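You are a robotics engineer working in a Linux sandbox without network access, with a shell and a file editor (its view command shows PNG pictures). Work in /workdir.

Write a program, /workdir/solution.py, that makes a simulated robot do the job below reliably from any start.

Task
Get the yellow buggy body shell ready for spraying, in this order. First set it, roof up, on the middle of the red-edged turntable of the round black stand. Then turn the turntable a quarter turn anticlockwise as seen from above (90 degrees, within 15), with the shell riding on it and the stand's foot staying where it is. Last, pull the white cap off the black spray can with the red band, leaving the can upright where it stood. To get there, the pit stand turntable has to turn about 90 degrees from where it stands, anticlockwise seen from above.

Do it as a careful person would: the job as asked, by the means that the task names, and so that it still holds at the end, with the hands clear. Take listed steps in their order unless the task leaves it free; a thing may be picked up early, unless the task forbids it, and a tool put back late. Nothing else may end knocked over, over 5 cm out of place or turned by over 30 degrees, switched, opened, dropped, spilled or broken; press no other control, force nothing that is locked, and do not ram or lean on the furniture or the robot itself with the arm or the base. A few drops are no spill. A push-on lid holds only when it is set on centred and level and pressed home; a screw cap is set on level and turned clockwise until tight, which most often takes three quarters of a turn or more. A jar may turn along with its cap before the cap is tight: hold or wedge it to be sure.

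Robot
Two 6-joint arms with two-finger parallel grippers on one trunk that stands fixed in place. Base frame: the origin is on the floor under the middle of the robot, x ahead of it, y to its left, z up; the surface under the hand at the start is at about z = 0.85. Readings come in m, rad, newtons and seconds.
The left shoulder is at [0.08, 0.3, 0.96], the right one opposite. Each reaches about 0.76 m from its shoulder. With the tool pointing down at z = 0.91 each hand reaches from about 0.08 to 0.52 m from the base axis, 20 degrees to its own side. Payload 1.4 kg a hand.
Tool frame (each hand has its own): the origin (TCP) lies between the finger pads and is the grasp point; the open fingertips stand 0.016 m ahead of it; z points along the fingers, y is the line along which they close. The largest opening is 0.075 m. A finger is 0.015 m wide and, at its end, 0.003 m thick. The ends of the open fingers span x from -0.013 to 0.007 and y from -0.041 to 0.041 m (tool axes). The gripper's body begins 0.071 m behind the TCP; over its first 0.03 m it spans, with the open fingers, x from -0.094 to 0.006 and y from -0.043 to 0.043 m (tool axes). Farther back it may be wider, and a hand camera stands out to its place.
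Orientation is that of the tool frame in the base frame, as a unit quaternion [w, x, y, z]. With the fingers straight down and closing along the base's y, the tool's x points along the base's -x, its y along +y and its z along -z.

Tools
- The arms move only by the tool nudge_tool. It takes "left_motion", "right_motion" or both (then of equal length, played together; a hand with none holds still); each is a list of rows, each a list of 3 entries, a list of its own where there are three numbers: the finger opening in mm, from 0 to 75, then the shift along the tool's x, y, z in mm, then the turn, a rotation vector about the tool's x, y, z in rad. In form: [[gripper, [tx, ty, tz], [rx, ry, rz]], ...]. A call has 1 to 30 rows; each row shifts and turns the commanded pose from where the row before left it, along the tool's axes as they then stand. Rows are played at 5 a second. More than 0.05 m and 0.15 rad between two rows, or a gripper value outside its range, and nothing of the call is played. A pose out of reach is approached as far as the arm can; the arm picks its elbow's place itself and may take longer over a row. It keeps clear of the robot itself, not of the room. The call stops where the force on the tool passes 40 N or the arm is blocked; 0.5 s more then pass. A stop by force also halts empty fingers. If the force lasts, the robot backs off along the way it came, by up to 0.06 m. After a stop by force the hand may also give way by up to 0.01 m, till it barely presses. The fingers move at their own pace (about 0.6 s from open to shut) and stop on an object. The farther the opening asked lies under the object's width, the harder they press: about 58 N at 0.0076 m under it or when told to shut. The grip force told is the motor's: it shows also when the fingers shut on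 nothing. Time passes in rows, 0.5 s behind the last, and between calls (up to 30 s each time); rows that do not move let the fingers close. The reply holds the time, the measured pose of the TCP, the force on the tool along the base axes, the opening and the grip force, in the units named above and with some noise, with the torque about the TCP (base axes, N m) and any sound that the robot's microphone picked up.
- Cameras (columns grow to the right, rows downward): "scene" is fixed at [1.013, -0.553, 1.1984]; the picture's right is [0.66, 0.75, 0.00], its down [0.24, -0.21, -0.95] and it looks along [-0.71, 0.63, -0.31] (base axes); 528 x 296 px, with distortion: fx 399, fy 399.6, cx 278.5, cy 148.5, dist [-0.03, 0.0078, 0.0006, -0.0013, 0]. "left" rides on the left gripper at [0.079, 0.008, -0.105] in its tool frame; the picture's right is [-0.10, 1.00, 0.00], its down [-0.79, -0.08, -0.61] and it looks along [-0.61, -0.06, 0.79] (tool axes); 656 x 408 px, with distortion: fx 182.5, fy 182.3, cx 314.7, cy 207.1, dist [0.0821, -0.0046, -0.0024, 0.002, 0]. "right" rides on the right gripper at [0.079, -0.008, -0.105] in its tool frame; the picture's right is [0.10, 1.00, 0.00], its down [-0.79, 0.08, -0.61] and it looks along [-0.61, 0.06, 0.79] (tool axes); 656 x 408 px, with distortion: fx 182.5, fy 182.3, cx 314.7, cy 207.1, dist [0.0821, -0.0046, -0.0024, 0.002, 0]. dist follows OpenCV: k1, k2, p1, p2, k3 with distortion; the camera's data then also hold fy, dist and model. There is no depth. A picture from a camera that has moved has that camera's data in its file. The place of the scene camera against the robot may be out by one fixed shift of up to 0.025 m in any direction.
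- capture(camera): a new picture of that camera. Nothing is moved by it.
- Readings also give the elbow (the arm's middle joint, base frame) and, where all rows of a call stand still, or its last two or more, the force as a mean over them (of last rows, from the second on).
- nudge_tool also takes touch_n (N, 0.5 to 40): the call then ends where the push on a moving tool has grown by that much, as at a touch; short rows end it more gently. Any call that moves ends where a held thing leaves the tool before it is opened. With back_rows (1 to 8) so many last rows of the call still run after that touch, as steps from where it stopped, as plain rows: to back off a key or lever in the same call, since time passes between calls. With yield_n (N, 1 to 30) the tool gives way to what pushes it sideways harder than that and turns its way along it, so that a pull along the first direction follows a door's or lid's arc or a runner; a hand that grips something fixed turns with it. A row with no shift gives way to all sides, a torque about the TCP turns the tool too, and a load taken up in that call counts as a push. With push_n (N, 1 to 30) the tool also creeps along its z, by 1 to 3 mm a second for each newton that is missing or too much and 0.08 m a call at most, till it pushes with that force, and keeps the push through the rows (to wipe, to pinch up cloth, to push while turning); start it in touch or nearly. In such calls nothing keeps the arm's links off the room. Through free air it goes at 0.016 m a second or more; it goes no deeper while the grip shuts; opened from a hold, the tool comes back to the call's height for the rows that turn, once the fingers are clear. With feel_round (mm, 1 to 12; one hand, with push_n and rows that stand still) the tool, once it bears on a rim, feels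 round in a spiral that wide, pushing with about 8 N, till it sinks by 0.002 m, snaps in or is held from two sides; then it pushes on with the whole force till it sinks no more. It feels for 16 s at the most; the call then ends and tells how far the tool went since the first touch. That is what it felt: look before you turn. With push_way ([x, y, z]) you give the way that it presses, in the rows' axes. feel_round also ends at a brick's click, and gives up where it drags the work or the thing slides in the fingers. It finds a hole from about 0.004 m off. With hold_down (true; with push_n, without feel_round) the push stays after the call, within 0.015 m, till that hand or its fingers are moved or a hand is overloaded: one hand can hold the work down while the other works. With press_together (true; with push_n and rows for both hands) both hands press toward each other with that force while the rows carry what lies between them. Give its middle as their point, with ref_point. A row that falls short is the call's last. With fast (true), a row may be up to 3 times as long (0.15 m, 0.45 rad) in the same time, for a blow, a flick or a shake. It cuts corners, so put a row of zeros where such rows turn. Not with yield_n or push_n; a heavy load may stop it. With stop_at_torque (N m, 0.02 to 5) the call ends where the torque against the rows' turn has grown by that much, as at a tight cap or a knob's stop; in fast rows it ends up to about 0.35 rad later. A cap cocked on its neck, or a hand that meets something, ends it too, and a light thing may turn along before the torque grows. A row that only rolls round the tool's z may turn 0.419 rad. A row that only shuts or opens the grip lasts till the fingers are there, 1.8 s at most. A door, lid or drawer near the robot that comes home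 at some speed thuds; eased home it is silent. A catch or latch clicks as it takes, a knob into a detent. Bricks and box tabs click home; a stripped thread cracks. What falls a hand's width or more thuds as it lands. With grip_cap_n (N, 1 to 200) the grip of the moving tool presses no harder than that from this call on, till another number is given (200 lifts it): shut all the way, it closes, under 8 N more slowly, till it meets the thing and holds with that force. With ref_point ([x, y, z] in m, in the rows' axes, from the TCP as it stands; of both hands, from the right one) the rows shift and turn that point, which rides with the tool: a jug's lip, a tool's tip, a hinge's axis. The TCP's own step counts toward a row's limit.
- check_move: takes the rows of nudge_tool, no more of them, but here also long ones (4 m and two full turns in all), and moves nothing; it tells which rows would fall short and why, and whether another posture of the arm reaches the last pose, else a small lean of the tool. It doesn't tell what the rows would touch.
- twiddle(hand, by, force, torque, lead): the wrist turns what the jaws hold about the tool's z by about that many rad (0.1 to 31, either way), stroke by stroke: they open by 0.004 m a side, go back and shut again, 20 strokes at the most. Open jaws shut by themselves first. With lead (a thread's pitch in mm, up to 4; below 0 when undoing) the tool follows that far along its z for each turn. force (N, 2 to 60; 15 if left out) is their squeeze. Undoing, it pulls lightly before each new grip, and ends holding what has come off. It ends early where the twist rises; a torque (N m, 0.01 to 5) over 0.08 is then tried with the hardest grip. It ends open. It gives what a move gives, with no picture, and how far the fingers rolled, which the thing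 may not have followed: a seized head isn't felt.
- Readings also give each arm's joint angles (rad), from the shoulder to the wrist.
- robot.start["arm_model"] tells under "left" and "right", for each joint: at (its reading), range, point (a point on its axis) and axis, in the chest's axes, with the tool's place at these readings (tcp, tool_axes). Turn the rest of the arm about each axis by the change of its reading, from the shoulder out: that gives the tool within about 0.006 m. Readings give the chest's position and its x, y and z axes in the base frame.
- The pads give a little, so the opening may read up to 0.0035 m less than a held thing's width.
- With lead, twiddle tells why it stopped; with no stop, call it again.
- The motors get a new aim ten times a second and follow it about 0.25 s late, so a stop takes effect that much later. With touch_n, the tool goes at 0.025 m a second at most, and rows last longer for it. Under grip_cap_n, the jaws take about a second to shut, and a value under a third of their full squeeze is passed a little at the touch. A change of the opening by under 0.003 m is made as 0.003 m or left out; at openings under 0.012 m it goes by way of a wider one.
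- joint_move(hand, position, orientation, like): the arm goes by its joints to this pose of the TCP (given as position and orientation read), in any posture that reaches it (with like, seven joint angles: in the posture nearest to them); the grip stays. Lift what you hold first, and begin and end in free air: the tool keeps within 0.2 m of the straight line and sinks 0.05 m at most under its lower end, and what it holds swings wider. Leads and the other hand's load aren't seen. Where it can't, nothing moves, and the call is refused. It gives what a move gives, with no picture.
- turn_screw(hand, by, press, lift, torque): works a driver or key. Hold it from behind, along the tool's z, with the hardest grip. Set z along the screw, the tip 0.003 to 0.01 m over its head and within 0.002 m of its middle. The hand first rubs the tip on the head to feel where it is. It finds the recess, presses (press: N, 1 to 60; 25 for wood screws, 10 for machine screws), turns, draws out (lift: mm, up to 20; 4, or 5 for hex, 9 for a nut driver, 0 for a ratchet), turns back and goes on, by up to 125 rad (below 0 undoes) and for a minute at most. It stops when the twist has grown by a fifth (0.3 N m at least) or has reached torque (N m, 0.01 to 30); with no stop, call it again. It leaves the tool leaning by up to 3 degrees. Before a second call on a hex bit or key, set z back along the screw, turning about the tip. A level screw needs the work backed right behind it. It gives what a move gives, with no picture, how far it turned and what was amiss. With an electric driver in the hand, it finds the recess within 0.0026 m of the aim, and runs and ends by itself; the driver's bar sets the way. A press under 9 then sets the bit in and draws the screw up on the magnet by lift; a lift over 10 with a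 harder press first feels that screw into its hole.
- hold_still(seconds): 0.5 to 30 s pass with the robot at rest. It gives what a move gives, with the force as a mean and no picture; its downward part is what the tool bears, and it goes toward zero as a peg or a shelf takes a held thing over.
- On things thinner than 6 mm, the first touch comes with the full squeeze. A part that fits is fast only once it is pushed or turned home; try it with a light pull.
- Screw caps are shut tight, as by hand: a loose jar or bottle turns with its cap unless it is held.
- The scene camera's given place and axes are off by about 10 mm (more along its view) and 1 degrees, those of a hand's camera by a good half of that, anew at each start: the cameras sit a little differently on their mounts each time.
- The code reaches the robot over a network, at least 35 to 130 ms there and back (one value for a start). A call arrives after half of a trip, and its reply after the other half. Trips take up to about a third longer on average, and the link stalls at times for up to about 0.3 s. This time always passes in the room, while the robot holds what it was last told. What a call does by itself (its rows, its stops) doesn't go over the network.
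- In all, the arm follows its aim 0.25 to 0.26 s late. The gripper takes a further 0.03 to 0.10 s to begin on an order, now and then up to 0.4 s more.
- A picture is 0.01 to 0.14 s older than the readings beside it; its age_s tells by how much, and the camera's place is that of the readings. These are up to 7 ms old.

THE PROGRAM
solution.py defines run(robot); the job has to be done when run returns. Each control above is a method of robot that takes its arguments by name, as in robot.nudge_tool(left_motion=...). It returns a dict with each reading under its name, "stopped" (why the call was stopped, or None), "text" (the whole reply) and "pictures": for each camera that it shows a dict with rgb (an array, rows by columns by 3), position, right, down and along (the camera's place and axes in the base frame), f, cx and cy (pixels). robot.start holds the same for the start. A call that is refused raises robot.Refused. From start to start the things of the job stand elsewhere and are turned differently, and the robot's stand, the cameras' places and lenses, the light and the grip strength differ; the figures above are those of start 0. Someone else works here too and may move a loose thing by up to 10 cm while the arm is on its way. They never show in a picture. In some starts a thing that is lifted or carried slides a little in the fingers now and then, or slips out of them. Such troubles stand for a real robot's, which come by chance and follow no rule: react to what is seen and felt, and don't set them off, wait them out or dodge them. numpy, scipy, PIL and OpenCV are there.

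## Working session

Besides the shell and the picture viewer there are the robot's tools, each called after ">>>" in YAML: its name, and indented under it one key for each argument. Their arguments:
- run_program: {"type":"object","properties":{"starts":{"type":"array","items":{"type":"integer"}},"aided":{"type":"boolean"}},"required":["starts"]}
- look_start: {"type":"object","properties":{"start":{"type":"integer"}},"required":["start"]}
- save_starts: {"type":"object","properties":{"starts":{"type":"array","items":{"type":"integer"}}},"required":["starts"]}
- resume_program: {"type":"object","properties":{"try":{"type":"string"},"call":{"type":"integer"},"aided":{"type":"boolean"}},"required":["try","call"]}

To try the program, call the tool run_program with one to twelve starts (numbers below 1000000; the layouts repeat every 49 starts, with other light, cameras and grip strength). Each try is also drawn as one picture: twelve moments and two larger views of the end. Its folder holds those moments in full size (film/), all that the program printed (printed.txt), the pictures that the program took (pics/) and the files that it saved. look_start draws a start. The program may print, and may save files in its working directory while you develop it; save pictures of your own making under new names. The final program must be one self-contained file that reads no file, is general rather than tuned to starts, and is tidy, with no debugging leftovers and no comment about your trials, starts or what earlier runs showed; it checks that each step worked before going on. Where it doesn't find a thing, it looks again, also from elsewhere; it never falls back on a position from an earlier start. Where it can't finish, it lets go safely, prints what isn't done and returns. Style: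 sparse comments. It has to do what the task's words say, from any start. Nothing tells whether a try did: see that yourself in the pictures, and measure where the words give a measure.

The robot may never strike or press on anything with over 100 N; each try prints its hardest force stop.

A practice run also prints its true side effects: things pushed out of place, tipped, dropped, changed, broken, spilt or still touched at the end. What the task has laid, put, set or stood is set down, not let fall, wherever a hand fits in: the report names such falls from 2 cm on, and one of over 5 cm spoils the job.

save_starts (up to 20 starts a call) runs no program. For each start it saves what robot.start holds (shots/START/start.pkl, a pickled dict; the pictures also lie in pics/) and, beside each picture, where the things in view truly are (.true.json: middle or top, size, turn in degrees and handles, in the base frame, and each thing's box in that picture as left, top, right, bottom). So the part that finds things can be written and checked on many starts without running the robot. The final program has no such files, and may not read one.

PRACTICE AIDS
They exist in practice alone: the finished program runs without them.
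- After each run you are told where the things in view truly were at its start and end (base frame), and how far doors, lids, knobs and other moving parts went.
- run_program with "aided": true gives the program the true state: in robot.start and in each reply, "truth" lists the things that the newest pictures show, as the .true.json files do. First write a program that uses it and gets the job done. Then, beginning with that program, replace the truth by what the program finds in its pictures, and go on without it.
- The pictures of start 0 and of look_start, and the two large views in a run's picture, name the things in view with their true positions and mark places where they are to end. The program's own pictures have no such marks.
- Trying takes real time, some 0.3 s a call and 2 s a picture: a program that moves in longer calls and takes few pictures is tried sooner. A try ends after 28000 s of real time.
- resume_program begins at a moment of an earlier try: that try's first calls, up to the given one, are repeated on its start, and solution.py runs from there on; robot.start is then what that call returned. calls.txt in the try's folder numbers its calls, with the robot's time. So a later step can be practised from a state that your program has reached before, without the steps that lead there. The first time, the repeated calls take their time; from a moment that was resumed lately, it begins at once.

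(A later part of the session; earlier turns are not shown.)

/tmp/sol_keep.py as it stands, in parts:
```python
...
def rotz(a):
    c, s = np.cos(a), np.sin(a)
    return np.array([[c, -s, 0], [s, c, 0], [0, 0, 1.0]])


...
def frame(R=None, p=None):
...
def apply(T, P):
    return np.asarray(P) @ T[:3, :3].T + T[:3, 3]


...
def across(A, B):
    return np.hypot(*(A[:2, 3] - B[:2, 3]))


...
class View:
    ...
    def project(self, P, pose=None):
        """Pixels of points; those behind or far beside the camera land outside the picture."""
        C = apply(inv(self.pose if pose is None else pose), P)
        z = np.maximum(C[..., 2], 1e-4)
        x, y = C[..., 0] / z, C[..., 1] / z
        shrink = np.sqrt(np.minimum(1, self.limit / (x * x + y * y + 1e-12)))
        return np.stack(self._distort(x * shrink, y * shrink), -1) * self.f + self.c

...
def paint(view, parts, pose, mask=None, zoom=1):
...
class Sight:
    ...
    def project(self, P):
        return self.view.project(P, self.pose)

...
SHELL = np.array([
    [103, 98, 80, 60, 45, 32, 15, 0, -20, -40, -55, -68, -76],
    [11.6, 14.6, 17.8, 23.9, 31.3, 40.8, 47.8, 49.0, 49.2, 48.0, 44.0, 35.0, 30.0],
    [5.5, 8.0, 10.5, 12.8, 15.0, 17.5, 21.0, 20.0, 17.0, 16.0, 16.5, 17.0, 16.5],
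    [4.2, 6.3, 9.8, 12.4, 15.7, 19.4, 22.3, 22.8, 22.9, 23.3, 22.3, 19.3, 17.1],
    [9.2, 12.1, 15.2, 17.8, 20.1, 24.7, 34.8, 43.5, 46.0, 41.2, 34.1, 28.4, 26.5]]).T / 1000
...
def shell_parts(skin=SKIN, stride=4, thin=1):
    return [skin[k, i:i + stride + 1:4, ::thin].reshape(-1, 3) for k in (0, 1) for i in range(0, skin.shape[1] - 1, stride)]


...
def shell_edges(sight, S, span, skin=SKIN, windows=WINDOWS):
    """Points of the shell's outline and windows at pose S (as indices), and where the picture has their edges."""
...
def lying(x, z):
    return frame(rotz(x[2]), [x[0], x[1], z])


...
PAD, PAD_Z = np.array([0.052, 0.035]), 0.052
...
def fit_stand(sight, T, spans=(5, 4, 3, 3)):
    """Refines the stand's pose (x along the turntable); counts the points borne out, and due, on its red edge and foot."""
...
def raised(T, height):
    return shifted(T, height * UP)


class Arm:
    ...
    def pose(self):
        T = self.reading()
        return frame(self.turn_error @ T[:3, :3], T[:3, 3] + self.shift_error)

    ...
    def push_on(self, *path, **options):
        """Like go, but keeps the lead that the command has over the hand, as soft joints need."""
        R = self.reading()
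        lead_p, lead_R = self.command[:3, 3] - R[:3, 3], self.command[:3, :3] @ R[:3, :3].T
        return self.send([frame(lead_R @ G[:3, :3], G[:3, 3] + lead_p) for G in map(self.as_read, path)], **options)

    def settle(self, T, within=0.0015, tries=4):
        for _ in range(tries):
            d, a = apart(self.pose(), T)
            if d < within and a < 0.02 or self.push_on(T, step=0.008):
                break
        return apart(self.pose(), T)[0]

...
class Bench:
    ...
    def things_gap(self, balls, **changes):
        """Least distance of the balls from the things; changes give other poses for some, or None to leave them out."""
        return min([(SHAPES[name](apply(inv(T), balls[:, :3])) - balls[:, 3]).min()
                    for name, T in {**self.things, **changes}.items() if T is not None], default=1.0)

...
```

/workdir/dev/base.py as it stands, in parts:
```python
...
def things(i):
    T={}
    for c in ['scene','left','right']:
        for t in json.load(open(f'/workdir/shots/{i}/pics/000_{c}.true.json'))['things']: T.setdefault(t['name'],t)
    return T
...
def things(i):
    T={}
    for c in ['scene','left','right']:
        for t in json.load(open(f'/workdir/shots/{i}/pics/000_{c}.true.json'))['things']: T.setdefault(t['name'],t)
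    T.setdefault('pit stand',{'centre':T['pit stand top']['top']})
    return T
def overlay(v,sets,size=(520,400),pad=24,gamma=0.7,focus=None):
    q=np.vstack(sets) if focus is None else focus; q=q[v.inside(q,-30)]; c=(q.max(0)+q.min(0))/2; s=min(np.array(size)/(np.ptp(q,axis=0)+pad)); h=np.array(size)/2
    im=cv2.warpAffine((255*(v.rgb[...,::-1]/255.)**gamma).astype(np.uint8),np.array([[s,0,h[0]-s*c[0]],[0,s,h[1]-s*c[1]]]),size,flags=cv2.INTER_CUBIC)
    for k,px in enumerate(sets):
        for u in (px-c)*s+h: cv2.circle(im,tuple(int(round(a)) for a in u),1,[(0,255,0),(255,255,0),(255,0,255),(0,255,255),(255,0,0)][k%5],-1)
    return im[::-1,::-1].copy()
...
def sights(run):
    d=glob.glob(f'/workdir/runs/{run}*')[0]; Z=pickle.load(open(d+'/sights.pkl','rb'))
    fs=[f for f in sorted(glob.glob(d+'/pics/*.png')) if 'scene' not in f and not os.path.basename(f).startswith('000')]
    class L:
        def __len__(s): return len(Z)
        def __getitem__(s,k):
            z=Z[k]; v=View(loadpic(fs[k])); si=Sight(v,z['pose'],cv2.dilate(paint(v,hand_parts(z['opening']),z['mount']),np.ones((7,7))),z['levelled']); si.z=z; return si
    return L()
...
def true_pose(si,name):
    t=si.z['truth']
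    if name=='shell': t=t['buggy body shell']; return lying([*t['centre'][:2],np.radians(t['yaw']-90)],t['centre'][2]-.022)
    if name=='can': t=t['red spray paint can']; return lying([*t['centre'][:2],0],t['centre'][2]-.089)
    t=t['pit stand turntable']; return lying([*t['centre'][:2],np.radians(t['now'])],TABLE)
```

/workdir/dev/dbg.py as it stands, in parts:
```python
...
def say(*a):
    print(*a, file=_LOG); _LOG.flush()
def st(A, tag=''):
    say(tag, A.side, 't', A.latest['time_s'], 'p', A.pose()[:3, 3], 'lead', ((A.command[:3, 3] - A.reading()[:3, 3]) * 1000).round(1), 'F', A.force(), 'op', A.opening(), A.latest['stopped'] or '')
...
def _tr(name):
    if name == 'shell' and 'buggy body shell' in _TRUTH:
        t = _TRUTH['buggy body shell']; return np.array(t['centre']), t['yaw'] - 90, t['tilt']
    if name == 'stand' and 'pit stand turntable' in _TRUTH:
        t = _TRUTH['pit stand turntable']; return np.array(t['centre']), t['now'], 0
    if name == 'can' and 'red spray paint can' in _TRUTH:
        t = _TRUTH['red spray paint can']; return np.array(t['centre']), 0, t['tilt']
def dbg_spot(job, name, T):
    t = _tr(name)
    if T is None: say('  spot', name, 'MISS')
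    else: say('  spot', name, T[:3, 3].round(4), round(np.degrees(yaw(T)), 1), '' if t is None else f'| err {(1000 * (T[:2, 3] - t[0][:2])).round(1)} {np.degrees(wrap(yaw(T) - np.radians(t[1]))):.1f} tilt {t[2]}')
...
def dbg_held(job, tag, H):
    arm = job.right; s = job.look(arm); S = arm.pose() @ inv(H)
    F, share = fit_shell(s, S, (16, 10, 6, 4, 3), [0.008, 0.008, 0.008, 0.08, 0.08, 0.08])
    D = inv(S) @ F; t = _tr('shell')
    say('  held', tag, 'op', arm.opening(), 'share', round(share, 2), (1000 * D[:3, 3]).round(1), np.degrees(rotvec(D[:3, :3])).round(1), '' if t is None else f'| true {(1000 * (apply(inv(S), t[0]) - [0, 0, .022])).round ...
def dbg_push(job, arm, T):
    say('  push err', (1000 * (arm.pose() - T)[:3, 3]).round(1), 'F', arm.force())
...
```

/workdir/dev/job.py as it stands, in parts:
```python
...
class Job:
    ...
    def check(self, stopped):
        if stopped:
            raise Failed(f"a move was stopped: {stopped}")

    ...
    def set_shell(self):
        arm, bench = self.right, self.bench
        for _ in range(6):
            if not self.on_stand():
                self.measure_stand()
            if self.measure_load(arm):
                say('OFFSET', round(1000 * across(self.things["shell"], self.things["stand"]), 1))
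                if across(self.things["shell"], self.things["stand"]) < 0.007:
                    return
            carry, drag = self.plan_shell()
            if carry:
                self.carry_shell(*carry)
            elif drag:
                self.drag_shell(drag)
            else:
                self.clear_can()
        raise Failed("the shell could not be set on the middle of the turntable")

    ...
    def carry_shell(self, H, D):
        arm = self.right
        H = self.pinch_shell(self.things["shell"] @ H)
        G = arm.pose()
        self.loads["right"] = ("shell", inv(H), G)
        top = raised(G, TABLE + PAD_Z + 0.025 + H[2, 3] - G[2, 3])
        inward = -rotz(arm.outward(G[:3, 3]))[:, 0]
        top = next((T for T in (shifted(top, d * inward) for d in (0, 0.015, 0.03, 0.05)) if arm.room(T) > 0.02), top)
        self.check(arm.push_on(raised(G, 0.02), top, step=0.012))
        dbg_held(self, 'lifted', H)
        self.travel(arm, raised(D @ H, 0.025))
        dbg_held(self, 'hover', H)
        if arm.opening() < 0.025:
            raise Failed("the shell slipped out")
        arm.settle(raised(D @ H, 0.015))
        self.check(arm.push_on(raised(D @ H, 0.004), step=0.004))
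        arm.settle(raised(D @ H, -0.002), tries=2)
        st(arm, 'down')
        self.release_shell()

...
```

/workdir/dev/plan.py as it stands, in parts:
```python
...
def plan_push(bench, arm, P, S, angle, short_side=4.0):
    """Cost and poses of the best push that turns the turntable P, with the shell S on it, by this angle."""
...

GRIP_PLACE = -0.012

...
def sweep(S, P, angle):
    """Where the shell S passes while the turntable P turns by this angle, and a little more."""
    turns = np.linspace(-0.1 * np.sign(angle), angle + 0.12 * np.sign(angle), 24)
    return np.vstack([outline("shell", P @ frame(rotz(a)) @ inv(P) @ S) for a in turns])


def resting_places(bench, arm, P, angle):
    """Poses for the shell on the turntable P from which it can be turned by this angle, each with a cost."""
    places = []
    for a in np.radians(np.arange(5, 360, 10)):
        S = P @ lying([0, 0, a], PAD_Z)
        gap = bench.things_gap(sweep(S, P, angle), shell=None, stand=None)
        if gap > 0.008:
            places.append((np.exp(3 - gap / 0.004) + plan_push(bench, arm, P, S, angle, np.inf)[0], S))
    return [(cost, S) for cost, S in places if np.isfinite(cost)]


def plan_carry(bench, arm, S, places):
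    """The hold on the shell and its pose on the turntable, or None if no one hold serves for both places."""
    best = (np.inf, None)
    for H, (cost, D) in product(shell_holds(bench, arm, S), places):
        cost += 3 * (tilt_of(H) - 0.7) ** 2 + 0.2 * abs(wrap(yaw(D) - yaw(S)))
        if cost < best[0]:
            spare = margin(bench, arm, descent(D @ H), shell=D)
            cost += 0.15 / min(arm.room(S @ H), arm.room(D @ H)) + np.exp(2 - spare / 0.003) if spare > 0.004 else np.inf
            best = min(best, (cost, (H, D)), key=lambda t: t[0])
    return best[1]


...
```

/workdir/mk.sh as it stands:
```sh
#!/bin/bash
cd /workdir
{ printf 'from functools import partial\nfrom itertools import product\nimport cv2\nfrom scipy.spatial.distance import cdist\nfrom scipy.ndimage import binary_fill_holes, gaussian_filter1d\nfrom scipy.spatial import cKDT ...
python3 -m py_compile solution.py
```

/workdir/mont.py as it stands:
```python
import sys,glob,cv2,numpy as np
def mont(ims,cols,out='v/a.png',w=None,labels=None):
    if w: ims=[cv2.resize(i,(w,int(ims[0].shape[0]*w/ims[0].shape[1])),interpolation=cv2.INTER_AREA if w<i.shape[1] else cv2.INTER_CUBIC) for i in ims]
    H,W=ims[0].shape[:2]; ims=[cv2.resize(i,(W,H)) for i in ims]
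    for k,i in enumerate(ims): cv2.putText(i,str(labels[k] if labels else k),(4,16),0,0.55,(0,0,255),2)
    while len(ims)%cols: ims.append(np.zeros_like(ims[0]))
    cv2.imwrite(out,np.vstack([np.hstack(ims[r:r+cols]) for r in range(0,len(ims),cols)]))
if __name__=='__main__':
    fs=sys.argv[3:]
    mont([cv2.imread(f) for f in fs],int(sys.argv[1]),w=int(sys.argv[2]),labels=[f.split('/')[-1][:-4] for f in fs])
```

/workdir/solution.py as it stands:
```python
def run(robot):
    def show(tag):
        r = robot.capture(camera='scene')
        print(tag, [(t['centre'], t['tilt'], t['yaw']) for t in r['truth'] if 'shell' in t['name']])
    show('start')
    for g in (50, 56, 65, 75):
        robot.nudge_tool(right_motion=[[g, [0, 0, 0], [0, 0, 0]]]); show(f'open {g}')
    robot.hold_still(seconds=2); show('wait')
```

>>> resume_program:
  try: "017_start4"
  call: 29
  aided: true

```text
start 4: the program ran to its end; ended at 62 s after 11 calls; force stops 0; side effects: none; picture: runs/019_start4/film.png
truly, at the start (base frame, m): buggy body shell middle [0.627, -0.279, 0.872], turned -90.0 degrees; pit stand top top [0.57, -0.05, 0.902], turned -90.0 degrees; pit stand turntable middle [0.57, -0.05, 0.897], turned to -0.0 degrees (shut 0.0, open 360.0); red spray paint can middle [0.511, 0.163, 0.939], turned -139.0 degrees; lid middle [0.511, 0.163, 1.023], turned -139.0 degrees; pit stand middle [0.57, -0.05, 0.871], turned -90.0 degrees; kitchen scale tare button middle [0.704, 0.185, 0.869], slid to -0.0 (shut 0.0, open 0.002); ribbed front wheel middle [0.738, -0.352, 0.877], turned -3.0 degrees; steering knuckle middle [0.738, -0.358, 0.877], turned to -0.0 degrees (shut -25.0, open 25.0); front suspension arm middle [0.736, -0.386, 0.875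], turned to -0.1 degrees (shut -2.0, open 11.0); tie rod middle [0.752, -0.381, 0.877], slid to -0.0 (shut -0.007, open 0.007); front suspension arm middle [0.738, -0.463, 0.875], turned to -0.1 degrees (shut -2.0, open 11.0); steering knuckle middle [0.74, -0.49, 0.877], turned to -0.0 degrees (shut -25.0, open 25.0); tie rod middle [0.755, -0.468, 0.877], slid to -0.0 (shut -0.007, open 0.007); ribbed front wheel middle [0.74, -0.5, 0.877], turned 0.0 degrees; kitchen scale middle [0.79, 0.24, 0.859], turned -90.0 degrees
truly, at the end (base frame, m): buggy body shell middle [0.588, -0.027, 0.918], turned -53.0 degrees; pit stand top top [0.57, -0.05, 0.902], turned -90.0 degrees; pit stand turntable middle [0.57, -0.05, 0.897], turned to 0.1 degrees (shut 0.0, open 360.0); red spray paint can middle [0.511, 0.163, 0.939], turned -139.0 degrees; pit stand middle [0.57, -0.05, 0.871], turned -90.0 degrees; pliers middle [0.688, 0.008, 0.858], turned -84.0 degrees; lid middle [0.511, 0.163, 1.023], turned -139.0 degrees; servo tester switch middle [0.772, -0.161, 0.868], slid to 0.0 (shut 0.0, open 0.008); servo tester knob middle [0.789, -0.165, 0.872], turned to -0.0 degrees (shut -70.0, open 70.0); servo tester middle [0.79, -0.165, 0.86], turned -90.0 degrees; kitchen scale tare button middle [0.704, 0.185, 0.869], slid to -0.0 (shut 0.0, open 0.002); ribbed front wheel middle [0.738, -0.352, 0.877], turned -3.0 degrees; kitchen scale middle [0.79, 0.24, 0.859], turned -90.0 degrees; steering knuckle middle [0.738, -0.358, 0.877], turned to -0.0 degrees (shut -25.0, open 25.0); front suspension arm middle [0.736, -0.386, 0.875], turned to -0.1 degrees (shut -2.0, open 11.0); tie rod middle [0.752, -0.381, 0.877], slid to -0.0 (shut -0.007, open 0.007)
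truly, parts that move: pit stand turntable turns from 0 (shut) to 360 (open) degrees: -0 at the start, -0 to 0.4 on the way, 0.1 at the end; kitchen scale tare button slides from 0 (shut) to 2 (open) mm: -0 at the start, -0 to -0 on the way, -0 at the end; steering knuckle turns from -25 (shut) to 25 (open) degrees: -0 at the start, -0 to -0 on the way, -0 at the end; front suspension arm turns from -2 (shut) to 11 (open) degrees: -0.1 at the start, -0.1 to -0.1 on the way, -0.1 at the end; tie rod slides from -7 (shut) to 7 (open) mm: -0 at the start, -0 to -0 on the way, -0 at the end; front suspension arm turns from -2 (shut) to 11 (open) degrees: -0.1 at the start, -0.1 to -0.1 on the way, -0.1 at the end; steering knuckle turns from -25 (shut) to 25 (open) degrees: -0 at the start, -0 to -0 on the way, -0 at the end; servo tester switch slides from 0 (shut) to 8 (open) mm: 0 at the start, 0 to 0 on the way, 0 at the end
start [([0.575, -0.046, 0.925], 2, -44.0)]
open 50 [([0.575, -0.047, 0.924], 1, -44.0)]
open 56 [([0.577, -0.045, 0.925], 9, -43.0)]
open 65 [([0.588, -0.027, 0.918], 36, -53.0)]
open 75 [([0.588, -0.027, 0.918], 36, -53.0)]
wait [([0.588, -0.027, 0.918], 36, -53.0)]
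```

```bash
cd /workdir; cp /tmp/sol_keep.py solution.py; cat > dev/t42.py <<'E'
exec(open('dev/base.py').read())
from scipy.spatial import ConvexHull
xs=np.arange(-76,103.1,.5)/1000; w=np.interp(xs,SHELL[::-1,0],SHELL[::-1,1])-0.001
RIM=np.vstack([np.c_[xs,w],np.c_[xs,-w]])
def support(rel,along,lat):
    # plate centre in shell frame=(along,lat); plate axis at -rel
    Q=(RIM-[along,lat])@rotz(-rel)[:2,:2]
    on=(abs(Q)<=PAD).all(1)
    return RIM[on]
def marg(rel,along,lat,xc):
    P=support(rel,along,lat)
    if len(P)<3: return -.05
    try: h=ConvexHull(P)
    except Exception: return -.05
    return -(h.equations@[xc,0,1]).max()
for n,rel,a,l in [('016',-132,1.3,-2.9),('017',-134.4,6.35,-.8)]:
    print(n,[(xc,round(1000*marg(np.radians(rel),a/1000,l/1000,xc/1000),1)) for xc in (-4,-8,-12,-16)])
xc=-.011
print('rel  | worst margin within r=3mm / 5mm for plate centre at along = 0,-4,-8')
for rel in range(0,91,5):
    line=f'{rel:3d}'
    for a0 in (0,-.004,-.008):
        for r in (0,.003,.005):
            line+=f' {1000*min(marg(np.radians(rel),a0+r*np.cos(t),r*np.sin(t),xc) for t in np.arange(0,6.28,.4)):6.1f}'
        line+=' |'
    print(line)
E
python3 dev/t42.py; ls start0/pics; python3 -c "
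import json;print([ (t['name'],t.get('size'),t.get('centre',t.get('top'))) for t in json.load(open('shots/0/pics/000_scene.true.json'))['things']][:8])"
```

```text
016 [(-4, np.float64(8.1)), (-8, np.float64(4.2)), (-12, np.float64(0.2)), (-16, np.float64(-3.7))]
017 [(-4, np.float64(2.9)), (-8, np.float64(-1.0)), (-12, np.float64(-4.9)), (-16, np.float64(-8.8))]
rel  | worst margin within r=3mm / 5mm for plate centre at along = 0,-4,-8
  0  -50.0  -50.0  -50.0 |  -50.0  -50.0  -50.0 |  -50.0  -50.0  -50.0 |
  5  -50.3  -51.1  -56.0 |  -50.3  -56.9  -56.6 |  -50.3  -57.2  -56.4 |
 10  -52.4  -56.2  -55.9 |  -56.1  -56.0  -55.1 |  -55.5  -56.1  -56.3 |
 15   -3.6  -55.2  -55.8 |   -0.7  -54.8  -54.8 |    2.2  -53.8  -54.4 |
 20   -2.6   -5.4  -53.7 |    0.3   -2.5  -52.7 |    3.3    0.7  -51.7 |
 25   -1.8   -4.3   -6.0 |    1.3   -1.4   -2.9 |    5.0    1.7   -0.1 |
 30   -0.8   -3.6   -5.3 |    2.7   -0.1   -2.2 |    6.5    3.4    1.3 |
 35    0.4   -2.4   -4.4 |    4.0    1.1   -0.8 |    7.8    4.7    3.0 |
 40    1.2   -1.5   -3.4 |    5.3    2.2    0.4 |    9.2    6.2    4.1 |
 45    2.2   -0.8   -2.7 |    6.1    3.2    1.2 |   10.2    7.1    5.1 |
 50    3.2   -0.0   -2.0 |    7.4    4.2    2.2 |   11.3    8.4    6.2 |
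 55    4.2    1.0   -1.0 |    8.4    5.0    3.0 |   12.4    9.2    7.0 |
 60    5.5    1.7   -0.3 |    9.7    5.7    3.7 |   14.0   10.0    7.7 |
 65    6.7    2.7    0.2 |   11.0    6.7    4.2 |   15.2   10.7    8.2 |
 70    8.5    4.0    0.7 |   12.7    8.0    4.7 |   17.2   11.7    8.9 |
 75   11.0    5.2    1.2 |   15.5    8.9    5.2 |   20.5   12.9    9.1 |
 80   17.0    6.9    1.5 |   27.8   10.9    5.4 |   31.8   14.6    9.0 |
 85   23.7   10.1    1.6 |   27.7   13.8    4.5 |   32.0   28.9    7.5 |
 90   24.0   21.0   -0.1 |   28.0   25.0    1.7 |   32.0   29.0   27.0 |
000_left.json
000_left.png
000_right.json
000_right.png
000_scene.json
000_scene.png
[('buggy body shell', [0.098, 0.207, 0.044], [0.542, -0.24, 0.872]), ('pit stand top', [0.07, 0.104], [0.52, -0.05, 0.902]), ('pit stand turntable', None, [0.52, -0.05, 0.897]), ('red spray paint can', [0.066, 0.066, 0.179], [0.548, 0.181, 0.939]), ('lid', [0.066, 0.066, 0.051], [0.548, 0.181, 1.023]), ('pit stand', [0.124, 0.124, 0.042], [0.52, -0.05, 0.871]), ('kitchen scale tare button', None, [0.654, 0.185, 0.869]), ('ribbed front wheel', [0.055, 0.055, 0.016], [0.688, -0.352, 0.877])]
```

View /workdir/start0/pics/000_scene.png

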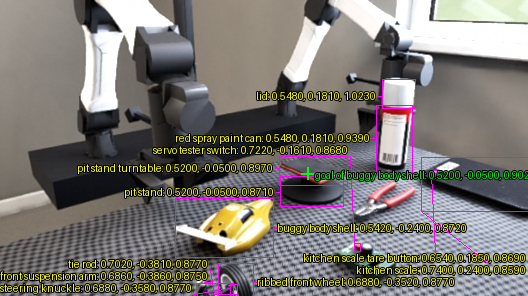

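```bash
cd /workdir; cat dev/shell_ba.py; cat dev/shelldata.py; cat > dev/t43.py <<'E'
exec(open('dev/base.py').read())
ims=[]
for run,k in [('016',9),('016',10),('017',6),('017',7)]:
    si=sights(run)[k]; S=true_pose(si,'shell')
    e=shell_edges(si,S,10); P=np.vstack([SKIN.reshape(-1,3),WINDOWS[0]])
    ims.append(overlay(si.view,[si.project(apply(S,P[e[0]])),e[1]],size=(700,700),pad=30,gamma=1))
mont(ims,2,w=700)
E
python3 dev/t43.py
```

```text
exec(open('dev/base.py').read())
exec(open('dev/shelldata.py').read())
D=[]; mounts={}
for n,v,pose,S in shell_views():
    st=int(n.split('_')[0])
    if st not in mounts: mounts[st]=fit_mount([(View(start(st)['pictures']['right']),.075)],nominal('right'))[0]
    if n.split('_')[1] in('007','009','011','000','004') : continue
    hid=cv2.dilate(paint(v,hand_parts(.075),mounts[st]),np.ones((7,7)))
    D.append(dict(n=n,v=v,pose=pose,S=S,si=Sight(v,pose,hid),sig=[.012,.012,.0015,.006,.006,.008],x=np.zeros(6)))
for i in range(49):
    t=things(i)['buggy body shell']; S=frame(rotz(np.radians(t['yaw']-90)),[*t['centre'][:2],0.85]); v=View(start(i)['pictures']['scene'])
    if np.linalg.norm(S[:3,3]-v.pose[:3,3])<0.75:
        D.append(dict(n=f's{i}',v=v,pose=shifted(v.pose,[0,0,0]),S=S,si=Sight(v,v.pose),sig=[.02,.02,.02,.015,.015,.015],x=np.zeros(6)))
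keep=[]
for d in D:
    t=time.time(); f=find_shell(d['si'])
    if f is None: print(d['n'],'none'); continue
    e=f[0][:3,3]-d['S'][:3,3]; ya=np.degrees(rotvec(f[0][:3,:3]@d['S'][:3,:3].T))
    if d['n'][0]!='s' or abs(ya[2])>5: print(d['n'],(e*1000).round(1),ya.round(1),'%.2f %.2f t%.1f'%(f[1],f[2],time.time()-t))
    if abs(ya[2])<15: d['x'][:3]=-e; keep.append(d)
D=keep; ST=SHELL[:,0]; TAB0=SHELL[:,1:]; WIN0=WINDOW_CORNERS
def unpack(p): return p[:52].reshape(13,4),p[52:54],p[54:].reshape(-1,3)
def allpts(p):
    T,e,W=unpack(p); return np.vstack([shell_skin(np.column_stack([ST,T]),e).reshape(-1,3),shell_windows(W)[0]])
def observe(d,p,span):
    T,e,W=unpack(p); d['si'].pose=nudge(d['pose'],d['x'])
    o=shell_edges(d['si'],d['S'],span,shell_skin(np.column_stack([ST,T]),e),shell_windows(W))
    return o if o else (np.zeros(0,int),)*4
p0=np.r_[TAB0.ravel(),SHELL_ROUND,WIN0.ravel()]; p=p0.copy()
proj=lambda d,P,x:d['v'].project(P,inv(d['S'])@nudge(d['pose'],x))
for d in D:
    for span in (6,5,4):
        k,goal,n,w=observe(d,p,span); P=allpts(p)[k]
        if len(k): d['x'],r=fit_step(lambda x:proj(d,P,x),d['x'],goal,n,w,d['sig'],span/3)
for it in range(6):
    P0=allpts(p); dP=np.array([(allpts(p+1e-5*e)-P0) for e in np.eye(len(p))])
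    N=len(p)+6*len(D); H=np.zeros((N,N)); b=np.zeros(N); rr=[]
    for j,d in enumerate(D):
        k,goal,n,w=observe(d,p,6 if it<3 else 4)
        if not len(k): continue
        f=lambda P,x:((proj(d,P,x)-goal)*n).sum(-1)
        r=f(P0[k],d['x']); J=np.column_stack([((f(P0[k]+dP[:,k],d['x'])-r)/1e-5).T]+[(f(P0[k],d['x']+1e-5*e)-r)/1e-5 for e in np.eye(6)])
        w=w/(1+(r/(2.5 if it<3 else 1.3))**2)**2/2; rr.append(np.abs(r[w>.02])); d['r']=np.median(np.abs(r))
        ix=np.r_[np.arange(len(p)),len(p)+6*j+np.arange(6)]; H[np.ix_(ix,ix)]+=(J.T*w)@J; b[ix]+=(J.T*w)@r
    pr=1/np.r_[[.003]*52,.2,.2,[.005]*18,np.concatenate([d['sig'] for d in D])]**2
    cur=np.r_[p-p0,np.concatenate([d['x'] for d in D])]; Pm=np.diag(pr)
    Dm=np.zeros((48,N)); Dm[np.arange(48),np.arange(48)]=1; Dm[np.arange(48),np.arange(48)+4]=-1; Pm+=Dm.T@Dm/.0015**2
    st=-np.linalg.solve(H+Pm,b+Pm@cur); p=p+st[:len(p)]
    for j,d in enumerate(D): d['x']=d['x']+st[len(p)+6*j:][:6]
    print(it,np.median(np.concatenate(rr)))
T,e,W=unpack(p); print(np.column_stack([ST,T]).T.round(4)*1000,e,W.round(4)*1000,sep='\n')
for s in ['0_','7_','45_','37_','s']:
    X=np.array([d['x'] for d in D if d['n'].startswith(s)]); print(s,(X.mean(0)*1000).round(1),(X.std(0)*1000).round(1))
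pickle.dump(p,open('dev/shellp.pkl','wb'))
ims=[]
for d in [D[i] for i in (0,3,5,8,12,16,22,27,33,40,44,48)]:
    k,goal,n,w=observe(d,p,4); q=proj(d,allpts(p)[k],d['x']); c=(q.max(0)+q.min(0))/2; s=400/(np.ptp(q,axis=0).max()+30)
    im=cv2.warpAffine(d['v'].rgb[...,::-1],np.array([[s,0,200-s*c[0]],[0,s,150-s*c[1]]]),(400,300),flags=cv2.INTER_CUBIC)
    for u in (q-c)*s+[200,150]: cv2.circle(im,tuple(int(round(a)) for a in u),1,(0,0,255),-1)
    ims.append(im)
mont(ims,4)
def shell_views():
    if os.path.exists('dev/sv.pkl'): return [(n,View(p),a,b) for n,p,a,b in pickle.load(open('dev/sv.pkl','rb'))]
    out=[]
    for d,st in [('005_start0',0),('006_start7',7),('006_start45',45),('006_start37',37)]:
        t=things(st)['buggy body shell']; S=frame(rotz(np.radians(t['yaw']-90)),[*t['centre'][:2],0.85])
        for f in sorted(glob.glob(f'runs/{d}/pics/*right.png')):
            p=loadpic(f); v=View(p); pose,area,_=level(v,v.pose)
            c=apply(S,[0,0,.02])
            if np.linalg.norm(c-pose[:3,3])<0.27 and v.inside(v.project(c,pose)) and area>0.03: out.append((f'{st}_{f[-13:-10]}',p,pose,S))
    pickle.dump(out,open('dev/sv.pkl','wb')); return shell_views()
```

View /workdir/v/a.png

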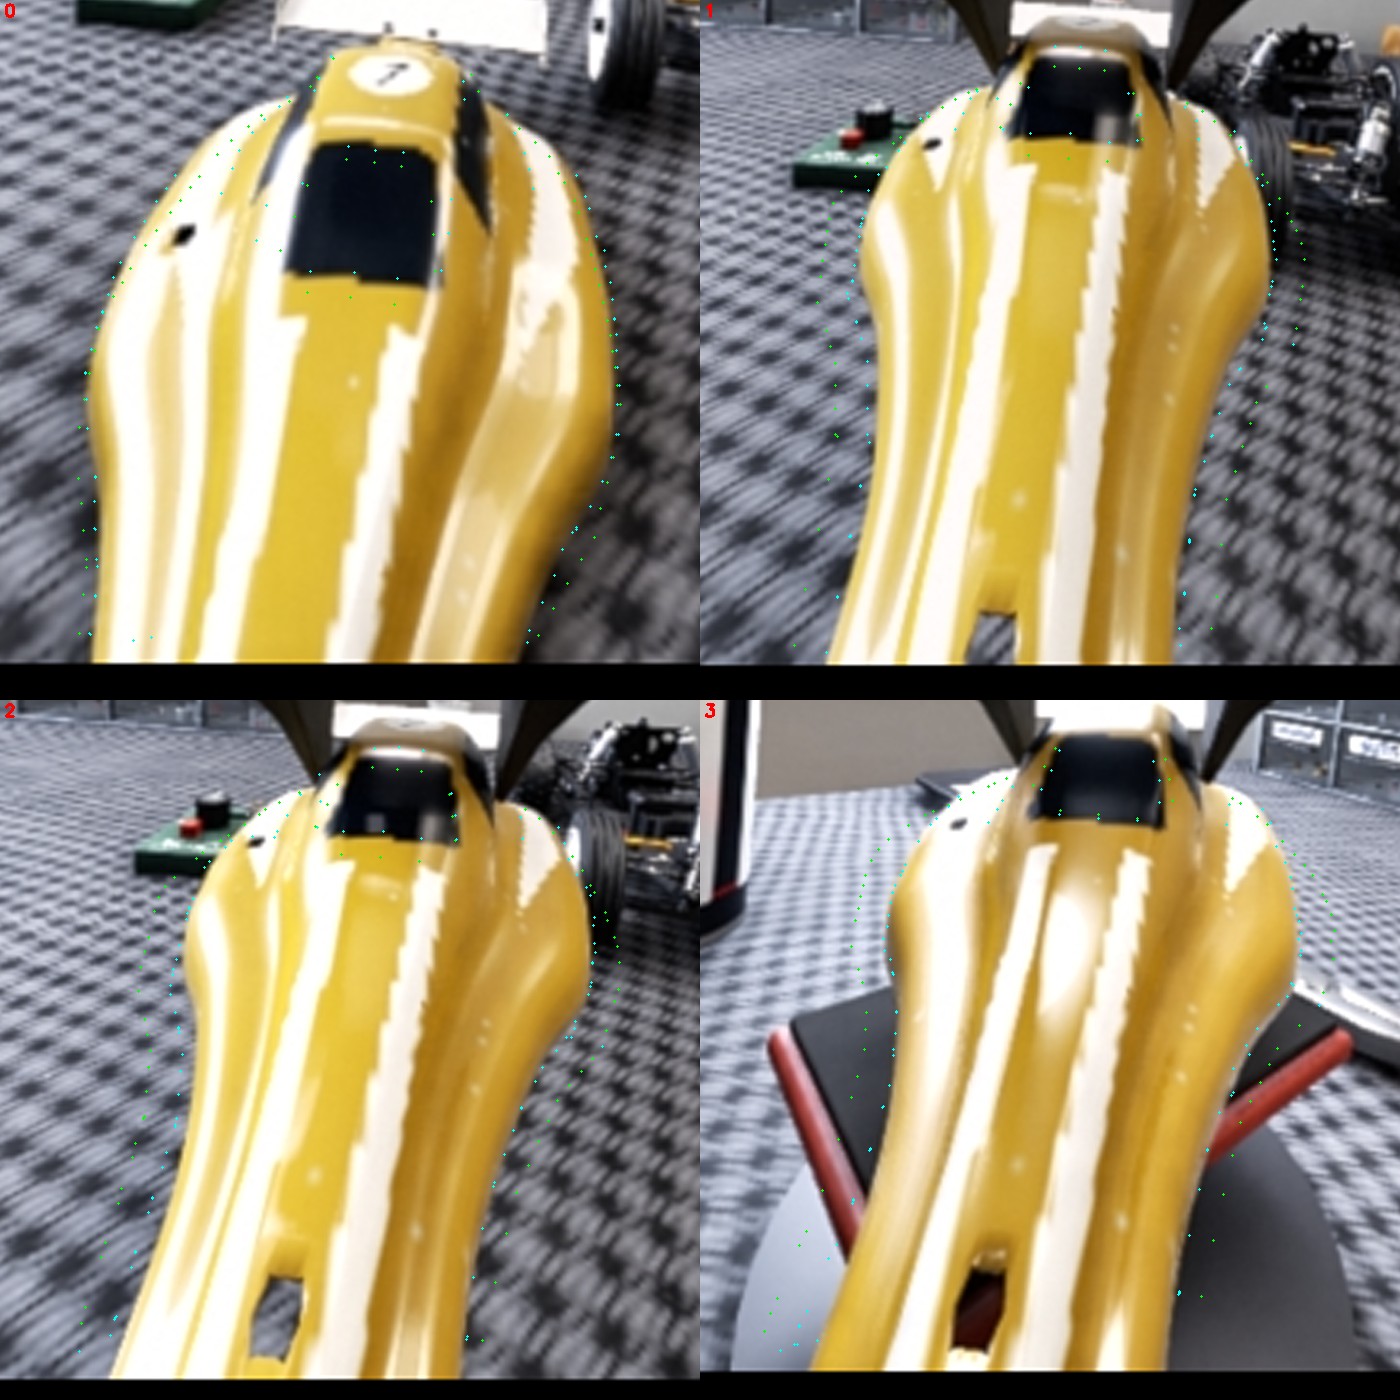

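```bash
cd /workdir; cat dev/t34.py; python3 - <<'E'
s=open('dev/plan.py').read()
old=s[s.index('def resting_places('):s.index('def plan_carry(')]
new='''def resting_places(bench, arm, P, angle):
    """Poses for the shell on the turntable P from which it can be turned by this angle, each with a cost.

    The hollow shell stands on its rim and is heavy at the tail, so it has to lie across the pad and a little forward.
    """
    places = []
    for a in np.radians(np.add.outer([0, 180], np.arange(40, 141, 10)).ravel()):
        S = P @ lying([0, 0, a], PAD_Z) @ frame(p=[BALANCE, 0, 0])
        gap = bench.things_gap(sweep(S, P, angle), shell=None, stand=None)
        if gap > 0.008:
            slant = 10 * max(abs(np.cos(a)) - 0.3, 0) ** 2
            places.append((slant + np.exp(3 - gap / 0.004) + plan_push(bench, arm, P, S, angle, np.inf)[0], S))
    return [(cost, S) for cost, S in places if np.isfinite(cost)]


'''
s=s.replace(old,new).replace("GRIP_PLACE = -0.012","GRIP_PLACE, BALANCE = -0.012, 0.006")
open('dev/plan.py','w').write(s)
E
export OMP_NUM_THREADS=1; time (python3 dev/t34.py $(seq 0 2 48) > /tmp/a & python3 dev/t34.py $(seq 1 2 48) > /tmp/b; wait); sort -n /tmp/a /tmp/b | cut -c1-170
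```

```text
exec(open('dev/base.py').read())
deg=lambda a:int(round(np.degrees(a)))
def way(B,R,S,P):
    pl=resting_places(B,R,P,np.pi/2); c=plan_carry(B,R,S,pl)
    if c or not pl: return c,''
    d=plan_drag(B,R,S,pl)
    if d is None: return None,''
    sk=wrap(2*(heading_of(d[0])-yaw(S)))/2
    M=d[-1]@inv(d[0])@S@frame(p=[-.012,0,0])@frame(rotz(sk))@frame(p=[.012,0,0])
    return plan_carry(B,R,M,pl),f"DRAG skew {deg(sk)} tilt {deg(tilt_of(d[0]))} {(d[-1]-d[0])[:2,3].round(2)} {deg(heading_of(d[0]))}>{deg(heading_of(d[-1]))} "
for i in map(int,sys.argv[1:]):
    B,L,R=world(i); t0=time.time(); P=B.things['stand']; S=B.things['shell']; C=home=B.things['can']
    c,line=way(B,R,S,P); line=f'{i} '+line
    if not c:
        del B.things['can']; c,l=way(B,R,S,P); line+=l
        if not c: print(i,'NO WAY',flush=True); continue
        H,D=c; k,path=plan_push(B,R,P,D,np.pi/2); B.things['can']=C
        balls=np.vstack([sweep(D,P,np.pi/2),R.balls(D@H,OPEN)]+[R.balls(T,0) for T in path])
        C=next(M for M in can_shifts(B,C) if B.things_gap(balls,can=M,shell=None,stand=None)>0.02 and can_holds(B,L,C,M)); B.things['can']=C
        line+=f'CLEAR {(C-home)[:2,3].round(3)} '
    H,D=c; k,path=plan_push(B,R,P,D,np.pi/2)
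    line+=f"tilt {deg(tilt_of(H))} D {deg(yaw(D))} gap {B.things_gap(sweep(D,P,np.pi/2),shell=None,stand=None)*1000:.0f} push {k:.1f} t{deg(tilt_of(path[0]))} {deg(heading_of(path[0]))}>{deg(heading_of(path[-1]))}"
    B.things['shell']=P@frame(rotz(np.pi/2))@inv(P)@D; B.things['stand']=P@frame(rotz(np.pi/2))
    line+=f" home {1000*B.things_gap(outline('can',home),can=None):.0f}"
    u=plan_uncap(B,L,R,C,home)
    if u is None:
        for M in can_shifts(B,C):
            u=plan_uncap(B,L,R,M,home,1.3)
            if u: line+=f' | SHIFT {(M-C)[:2,3].round(3)}'; C=M; break
    line+=f" | L {deg(heading_of(u[0]))} R {deg(heading_of(u[1]))} t{deg(tilt_of(u[1]))} g{1000*ball_gap(L.balls(C@u[0],.075),R.balls(C@u[1],.075)):.0f}" if u else ' | NO UNCAP'
    print(line,f'{time.time()-t0:.0f}s',flush=True)
0 tilt 46 D -130 gap 91 push 7.2 t52 -16>44 home 115 | L -62 R 55 t74 g8 3s
1 tilt 52 D -130 gap 102 push 7.3 t52 -21>54 home 108 | L -68 R 53 t86 g9 2s
2 tilt 46 D -130 gap 73 push 7.4 t52 -27>48 home 75 | L -53 R 71 t69 g12 3s
3 tilt 57 D -130 gap 89 push 7.6 t52 -2>43 home 90 | L -57 R 67 t86 g11 2s
4 tilt 46 D -130 gap 79 push 7.2 t52 -19>41 home 80 | L -65 R 66 t69 g14 3s
5 tilt 46 D -130 gap 34 push 10.2 t52 26>41 home 41 | L -67 R 64 t57 g14 2s
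6 tilt 46 D 50 gap 107 push 7.4 t52 -24>36 home 100 | L -52 R 78 t57 g14 3s
7 tilt 46 D -130 gap 161 push 7.2 t52 -19>41 home 182 | SHIFT [-0.06 -0.06] | L -61 R 55 t74 g8 3s
8 DRAG skew -20 tilt 63 [ 0. -0.] 63>33 tilt 52 D -130 gap 70 push 7.3 t52 -21>54 home 81 | L -70 R 50 t80 g10 2s
9 DRAG skew 10 tilt 34 [0.01 0.01] -70>-25 tilt 46 D -130 gap 174 push 7.2 t52 -16>44 home 175 | L -47 R 76 t74 g11 3s
10 DRAG skew 10 tilt 46 [0.01 0.01] -72>-27 tilt 46 D -130 gap 18 push 7.7 t52 -4>41 home 18 | L -73 R 62 t57 g14 3s
11 tilt 52 D -130 gap 73 push 7.3 t52 -15>45 home 102 | SHIFT [-0.045 -0.03 ] | L -61 R 54 t74 g8 3s
12 tilt 52 D -130 gap 137 push 7.3 t52 -15>45 home 162 | SHIFT [-0.075 -0.075] | L -60 R 56 t74 g8 3s
13 tilt 40 D 50 gap 171 push 7.3 t52 -31>44 home 186 | SHIFT [-0.045 -0.03 ] | L -57 R 60 t74 g9 3s
14 DRAG skew 30 tilt 63 [-0.02  0.  ] -55>-40 tilt 52 D -130 gap 62 push 8.3 t52 9>54 home 68 | L -71 R 63 t63 g14 2s
15 tilt 46 D -130 gap 122 push 7.4 t52 -27>48 home 123 | L -47 R 75 t74 g11 3s
16 tilt 52 D -130 gap 146 push 7.3 t52 -15>45 home 145 | L -47 R 76 t74 g11 2s
17 CLEAR [-0.03   0.075] tilt 46 D 50 gap 79 push 7.4 t52 -19>41 home 20 | L -60 R 67 t63 g13 3s
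18 NO WAY
19 CLEAR [-0.015  0.03 ] tilt 46 D -130 gap 22 push 7.2 t52 -19>41 home 35 | L -68 R 69 t74 g14 3s
20 tilt 46 D 50 gap 161 push 7.4 t52 -19>41 home 155 | L -55 R 71 t80 g12 3s
21 DRAG skew -10 tilt 52 [-0.01  0.  ] 77>47 CLEAR [-0.015  0.06 ] tilt 46 D 50 gap 68 push 7.4 t52 -19>41 home 24 | L -60 R 66 t63 g13 3s
22 tilt 57 D 50 gap 42 push 8.3 t52 13>43 home 46 | L -65 R 65 t69 g14 2s
23 tilt 46 D 50 gap 105 push 7.3 t52 -24>36 home 94 | L -65 R 67 t57 g14 3s
24 tilt 52 D -130 gap 121 push 7.3 t52 -21>54 home 124 | L -58 R 65 t86 g11 2s
25 tilt 46 D 50 gap 153 push 7.4 t52 -19>41 home 176 | SHIFT [-0.06 -0.06] | L -61 R 54 t74 g8 3s
26 tilt 52 D -130 gap 63 push 7.3 t52 -25>50 home 86 | L -75 R 45 t80 g9 2s
27 tilt 46 D -130 gap 141 push 7.2 t52 -16>44 home 140 | L -46 R 85 t69 g14 2s
28 tilt 40 D 50 gap 75 push 7.9 t52 -4>41 home 71 | L -66 R 68 t57 g14 2s
29 tilt 46 D 50 gap 12 push 7.4 t52 -19>41 home 53 | L -68 R 57 t74 g12 2s
30 tilt 52 D -130 gap 71 push 7.8 t52 0>45 home 74 | L -57 R 70 t63 g13 2s
31 tilt 52 D -130 gap 127 push 7.3 t52 -15>45 home 127 | L -47 R 73 t80 g9 2s
32 tilt 34 D 50 gap 133 push 7.4 t52 -37>38 home 156 | L -62 R 63 t80 g12 3s
33 tilt 52 D -130 gap 175 push 7.3 t52 -21>54 home 184 | SHIFT [-0.09  -0.045] | L -58 R 59 t74 g8 3s
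34 tilt 52 D -130 gap 131 push 7.3 t52 -25>50 home 132 | L -65 R 64 t74 g13 2s
35 CLEAR [-0.015  0.03 ] tilt 52 D 50 gap 25 push 7.4 t52 -21>39 home 34 | L -68 R 59 t69 g13 2s
36 tilt 46 D -130 gap 154 push 7.2 t52 -19>41 home 168 | SHIFT [-0.045 -0.03 ] | L -58 R 58 t74 g8 3s
37 tilt 40 D -130 gap 164 push 7.2 t52 -19>41 home 165 | L -48 R 72 t80 g10 2s
38 DRAG skew -10 tilt 52 [ 0.01 -0.  ] 77>47 tilt 46 D -130 gap 157 push 7.2 t52 -19>41 home 156 | L -51 R 74 t69 g13 3s
39 tilt 40 D -130 gap 118 push 7.2 t52 -16>44 home 120 | L -54 R 76 t57 g14 3s
40 tilt 52 D -130 gap 53 push 7.3 t52 -25>50 home 74 | L -76 R 45 t74 g10 2s
41 CLEAR [-0.015  0.045] tilt 52 D -130 gap 52 push 7.3 t52 -25>50 home 11 | L -71 R 57 t69 g13 2s
42 DRAG skew -20 tilt 52 [ 0. -0.] 66>36 tilt 46 D -130 gap 113 push 7.3 t52 -24>51 home 138 | L -71 R 50 t80 g10 3s
43 tilt 52 D -130 gap 83 push 7.3 t52 -25>50 home 83 | L -70 R 61 t69 g14 2s
44 tilt 46 D 50 gap 55 push 7.3 t52 -39>36 home 62 | L -70 R 59 t63 g14 3s
45 tilt 52 D 50 gap 180 push 7.4 t52 -21>39 home 176 | SHIFT [-0.045 -0.06 ] | L -51 R 68 t74 g10 3s
46 tilt 52 D 50 gap 68 push 8.1 t52 9>39 home 62 | L -71 R 64 t63 g14 2s
47 tilt 40 D 50 gap 77 push 7.3 t52 -39>36 home 71 | L -70 R 62 t63 g14 3s
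48 DRAG skew -20 tilt 52 [-0.  0.] 65>35 tilt 46 D 50 gap 114 push 7.4 t52 -19>41 home 106 | L -61 R 68 t74 g13 3s
real	2m3.572s
user	3m18.692s
sys	0m3.816s
```

```bash
cd /workdir; python3 - <<'E'
s=open('dev/plan.py').read()
s=s.replace("GRIP_PLACE, BALANCE = -0.012, 0.006","GRIP_PLACE, BALANCE = -0.012, 0.007")
open('dev/plan.py','w').write(s)
s=open('dev/job.py').read()
s=s.replace('''                say('OFFSET', round(1000 * across(self.things["shell"], self.things["stand"]), 1))
                if across(self.things["shell"], self.things["stand"]) < 0.007:
''','''                say('OFFSET', (1000 * (inv(self.things["shell"]) @ self.things["stand"])[:2, 3]).round(1)); dbg_offset(self)
                if across(self.things["shell"] @ frame(p=[-0.004, 0, 0]), self.things["stand"]) < 0.009:
''')
s=s.replace('''        self.loads["right"] = ("shell", inv(H), G)
''','''        self.loads["right"] = ("shell", inv(H), G)
        dbg_held(self, 'pinched', H)
''')
s=s.replace('''        arm.settle(raised(D @ H, 0.015))
        self.check(arm.push_on(raised(D @ H, 0.004), step=0.004))
        arm.settle(raised(D @ H, -0.002), tries=2)
        st(arm, 'down')
''','''        arm.settle(raised(D @ H, 0.015), tries=2)
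        arm.settle(raised(D @ H, 0.007), within=0.001)
        say('above', (1000 * (arm.pose() - D @ H)[:3, 3]).round(1))
        self.check(arm.push_on(raised(D @ H, -0.002), step=0.003))
        say('down1', (1000 * (arm.pose() - D @ H)[:3, 3]).round(1))
        arm.settle(raised(D @ H, -0.002), within=0.002, tries=1)
        say('down2', (1000 * (arm.pose() - D @ H)[:3, 3]).round(1))
''')
open('dev/job.py','w').write(s)
s=open('dev/dbg.py').read()
s=s.replace('''def dbg_push(''','''    if tag == 'hover':
        s.hidden = s.hidden | cv2.dilate(paint(s.view, shell_parts() + [WING], inv(F) @ s.pose), np.ones((5, 5)))
        Q, counts = fit_stand(s, job.things['stand'], spans=(8, 6, 4, 3))
        say('  hover stand', (1000 * (Q - job.things['stand'])[:3, 3]).round(1), counts.tolist()); dbg_spot(job, 'stand', Q)
def dbg_offset(job):
    a, b = _tr('shell'), _tr('stand')
    if a and b: say('TRUE OFFSET', (1000 * rotz(-np.radians(a[1])) @ (b[0] - a[0]))[:2].round(1), 'rel', round((a[1] - b[1]) % 180), 'tilt', a[2])
def dbg_push(''')
open('dev/dbg.py','w').write(s)
E
./mk.sh job
```

```text
(no output)
```

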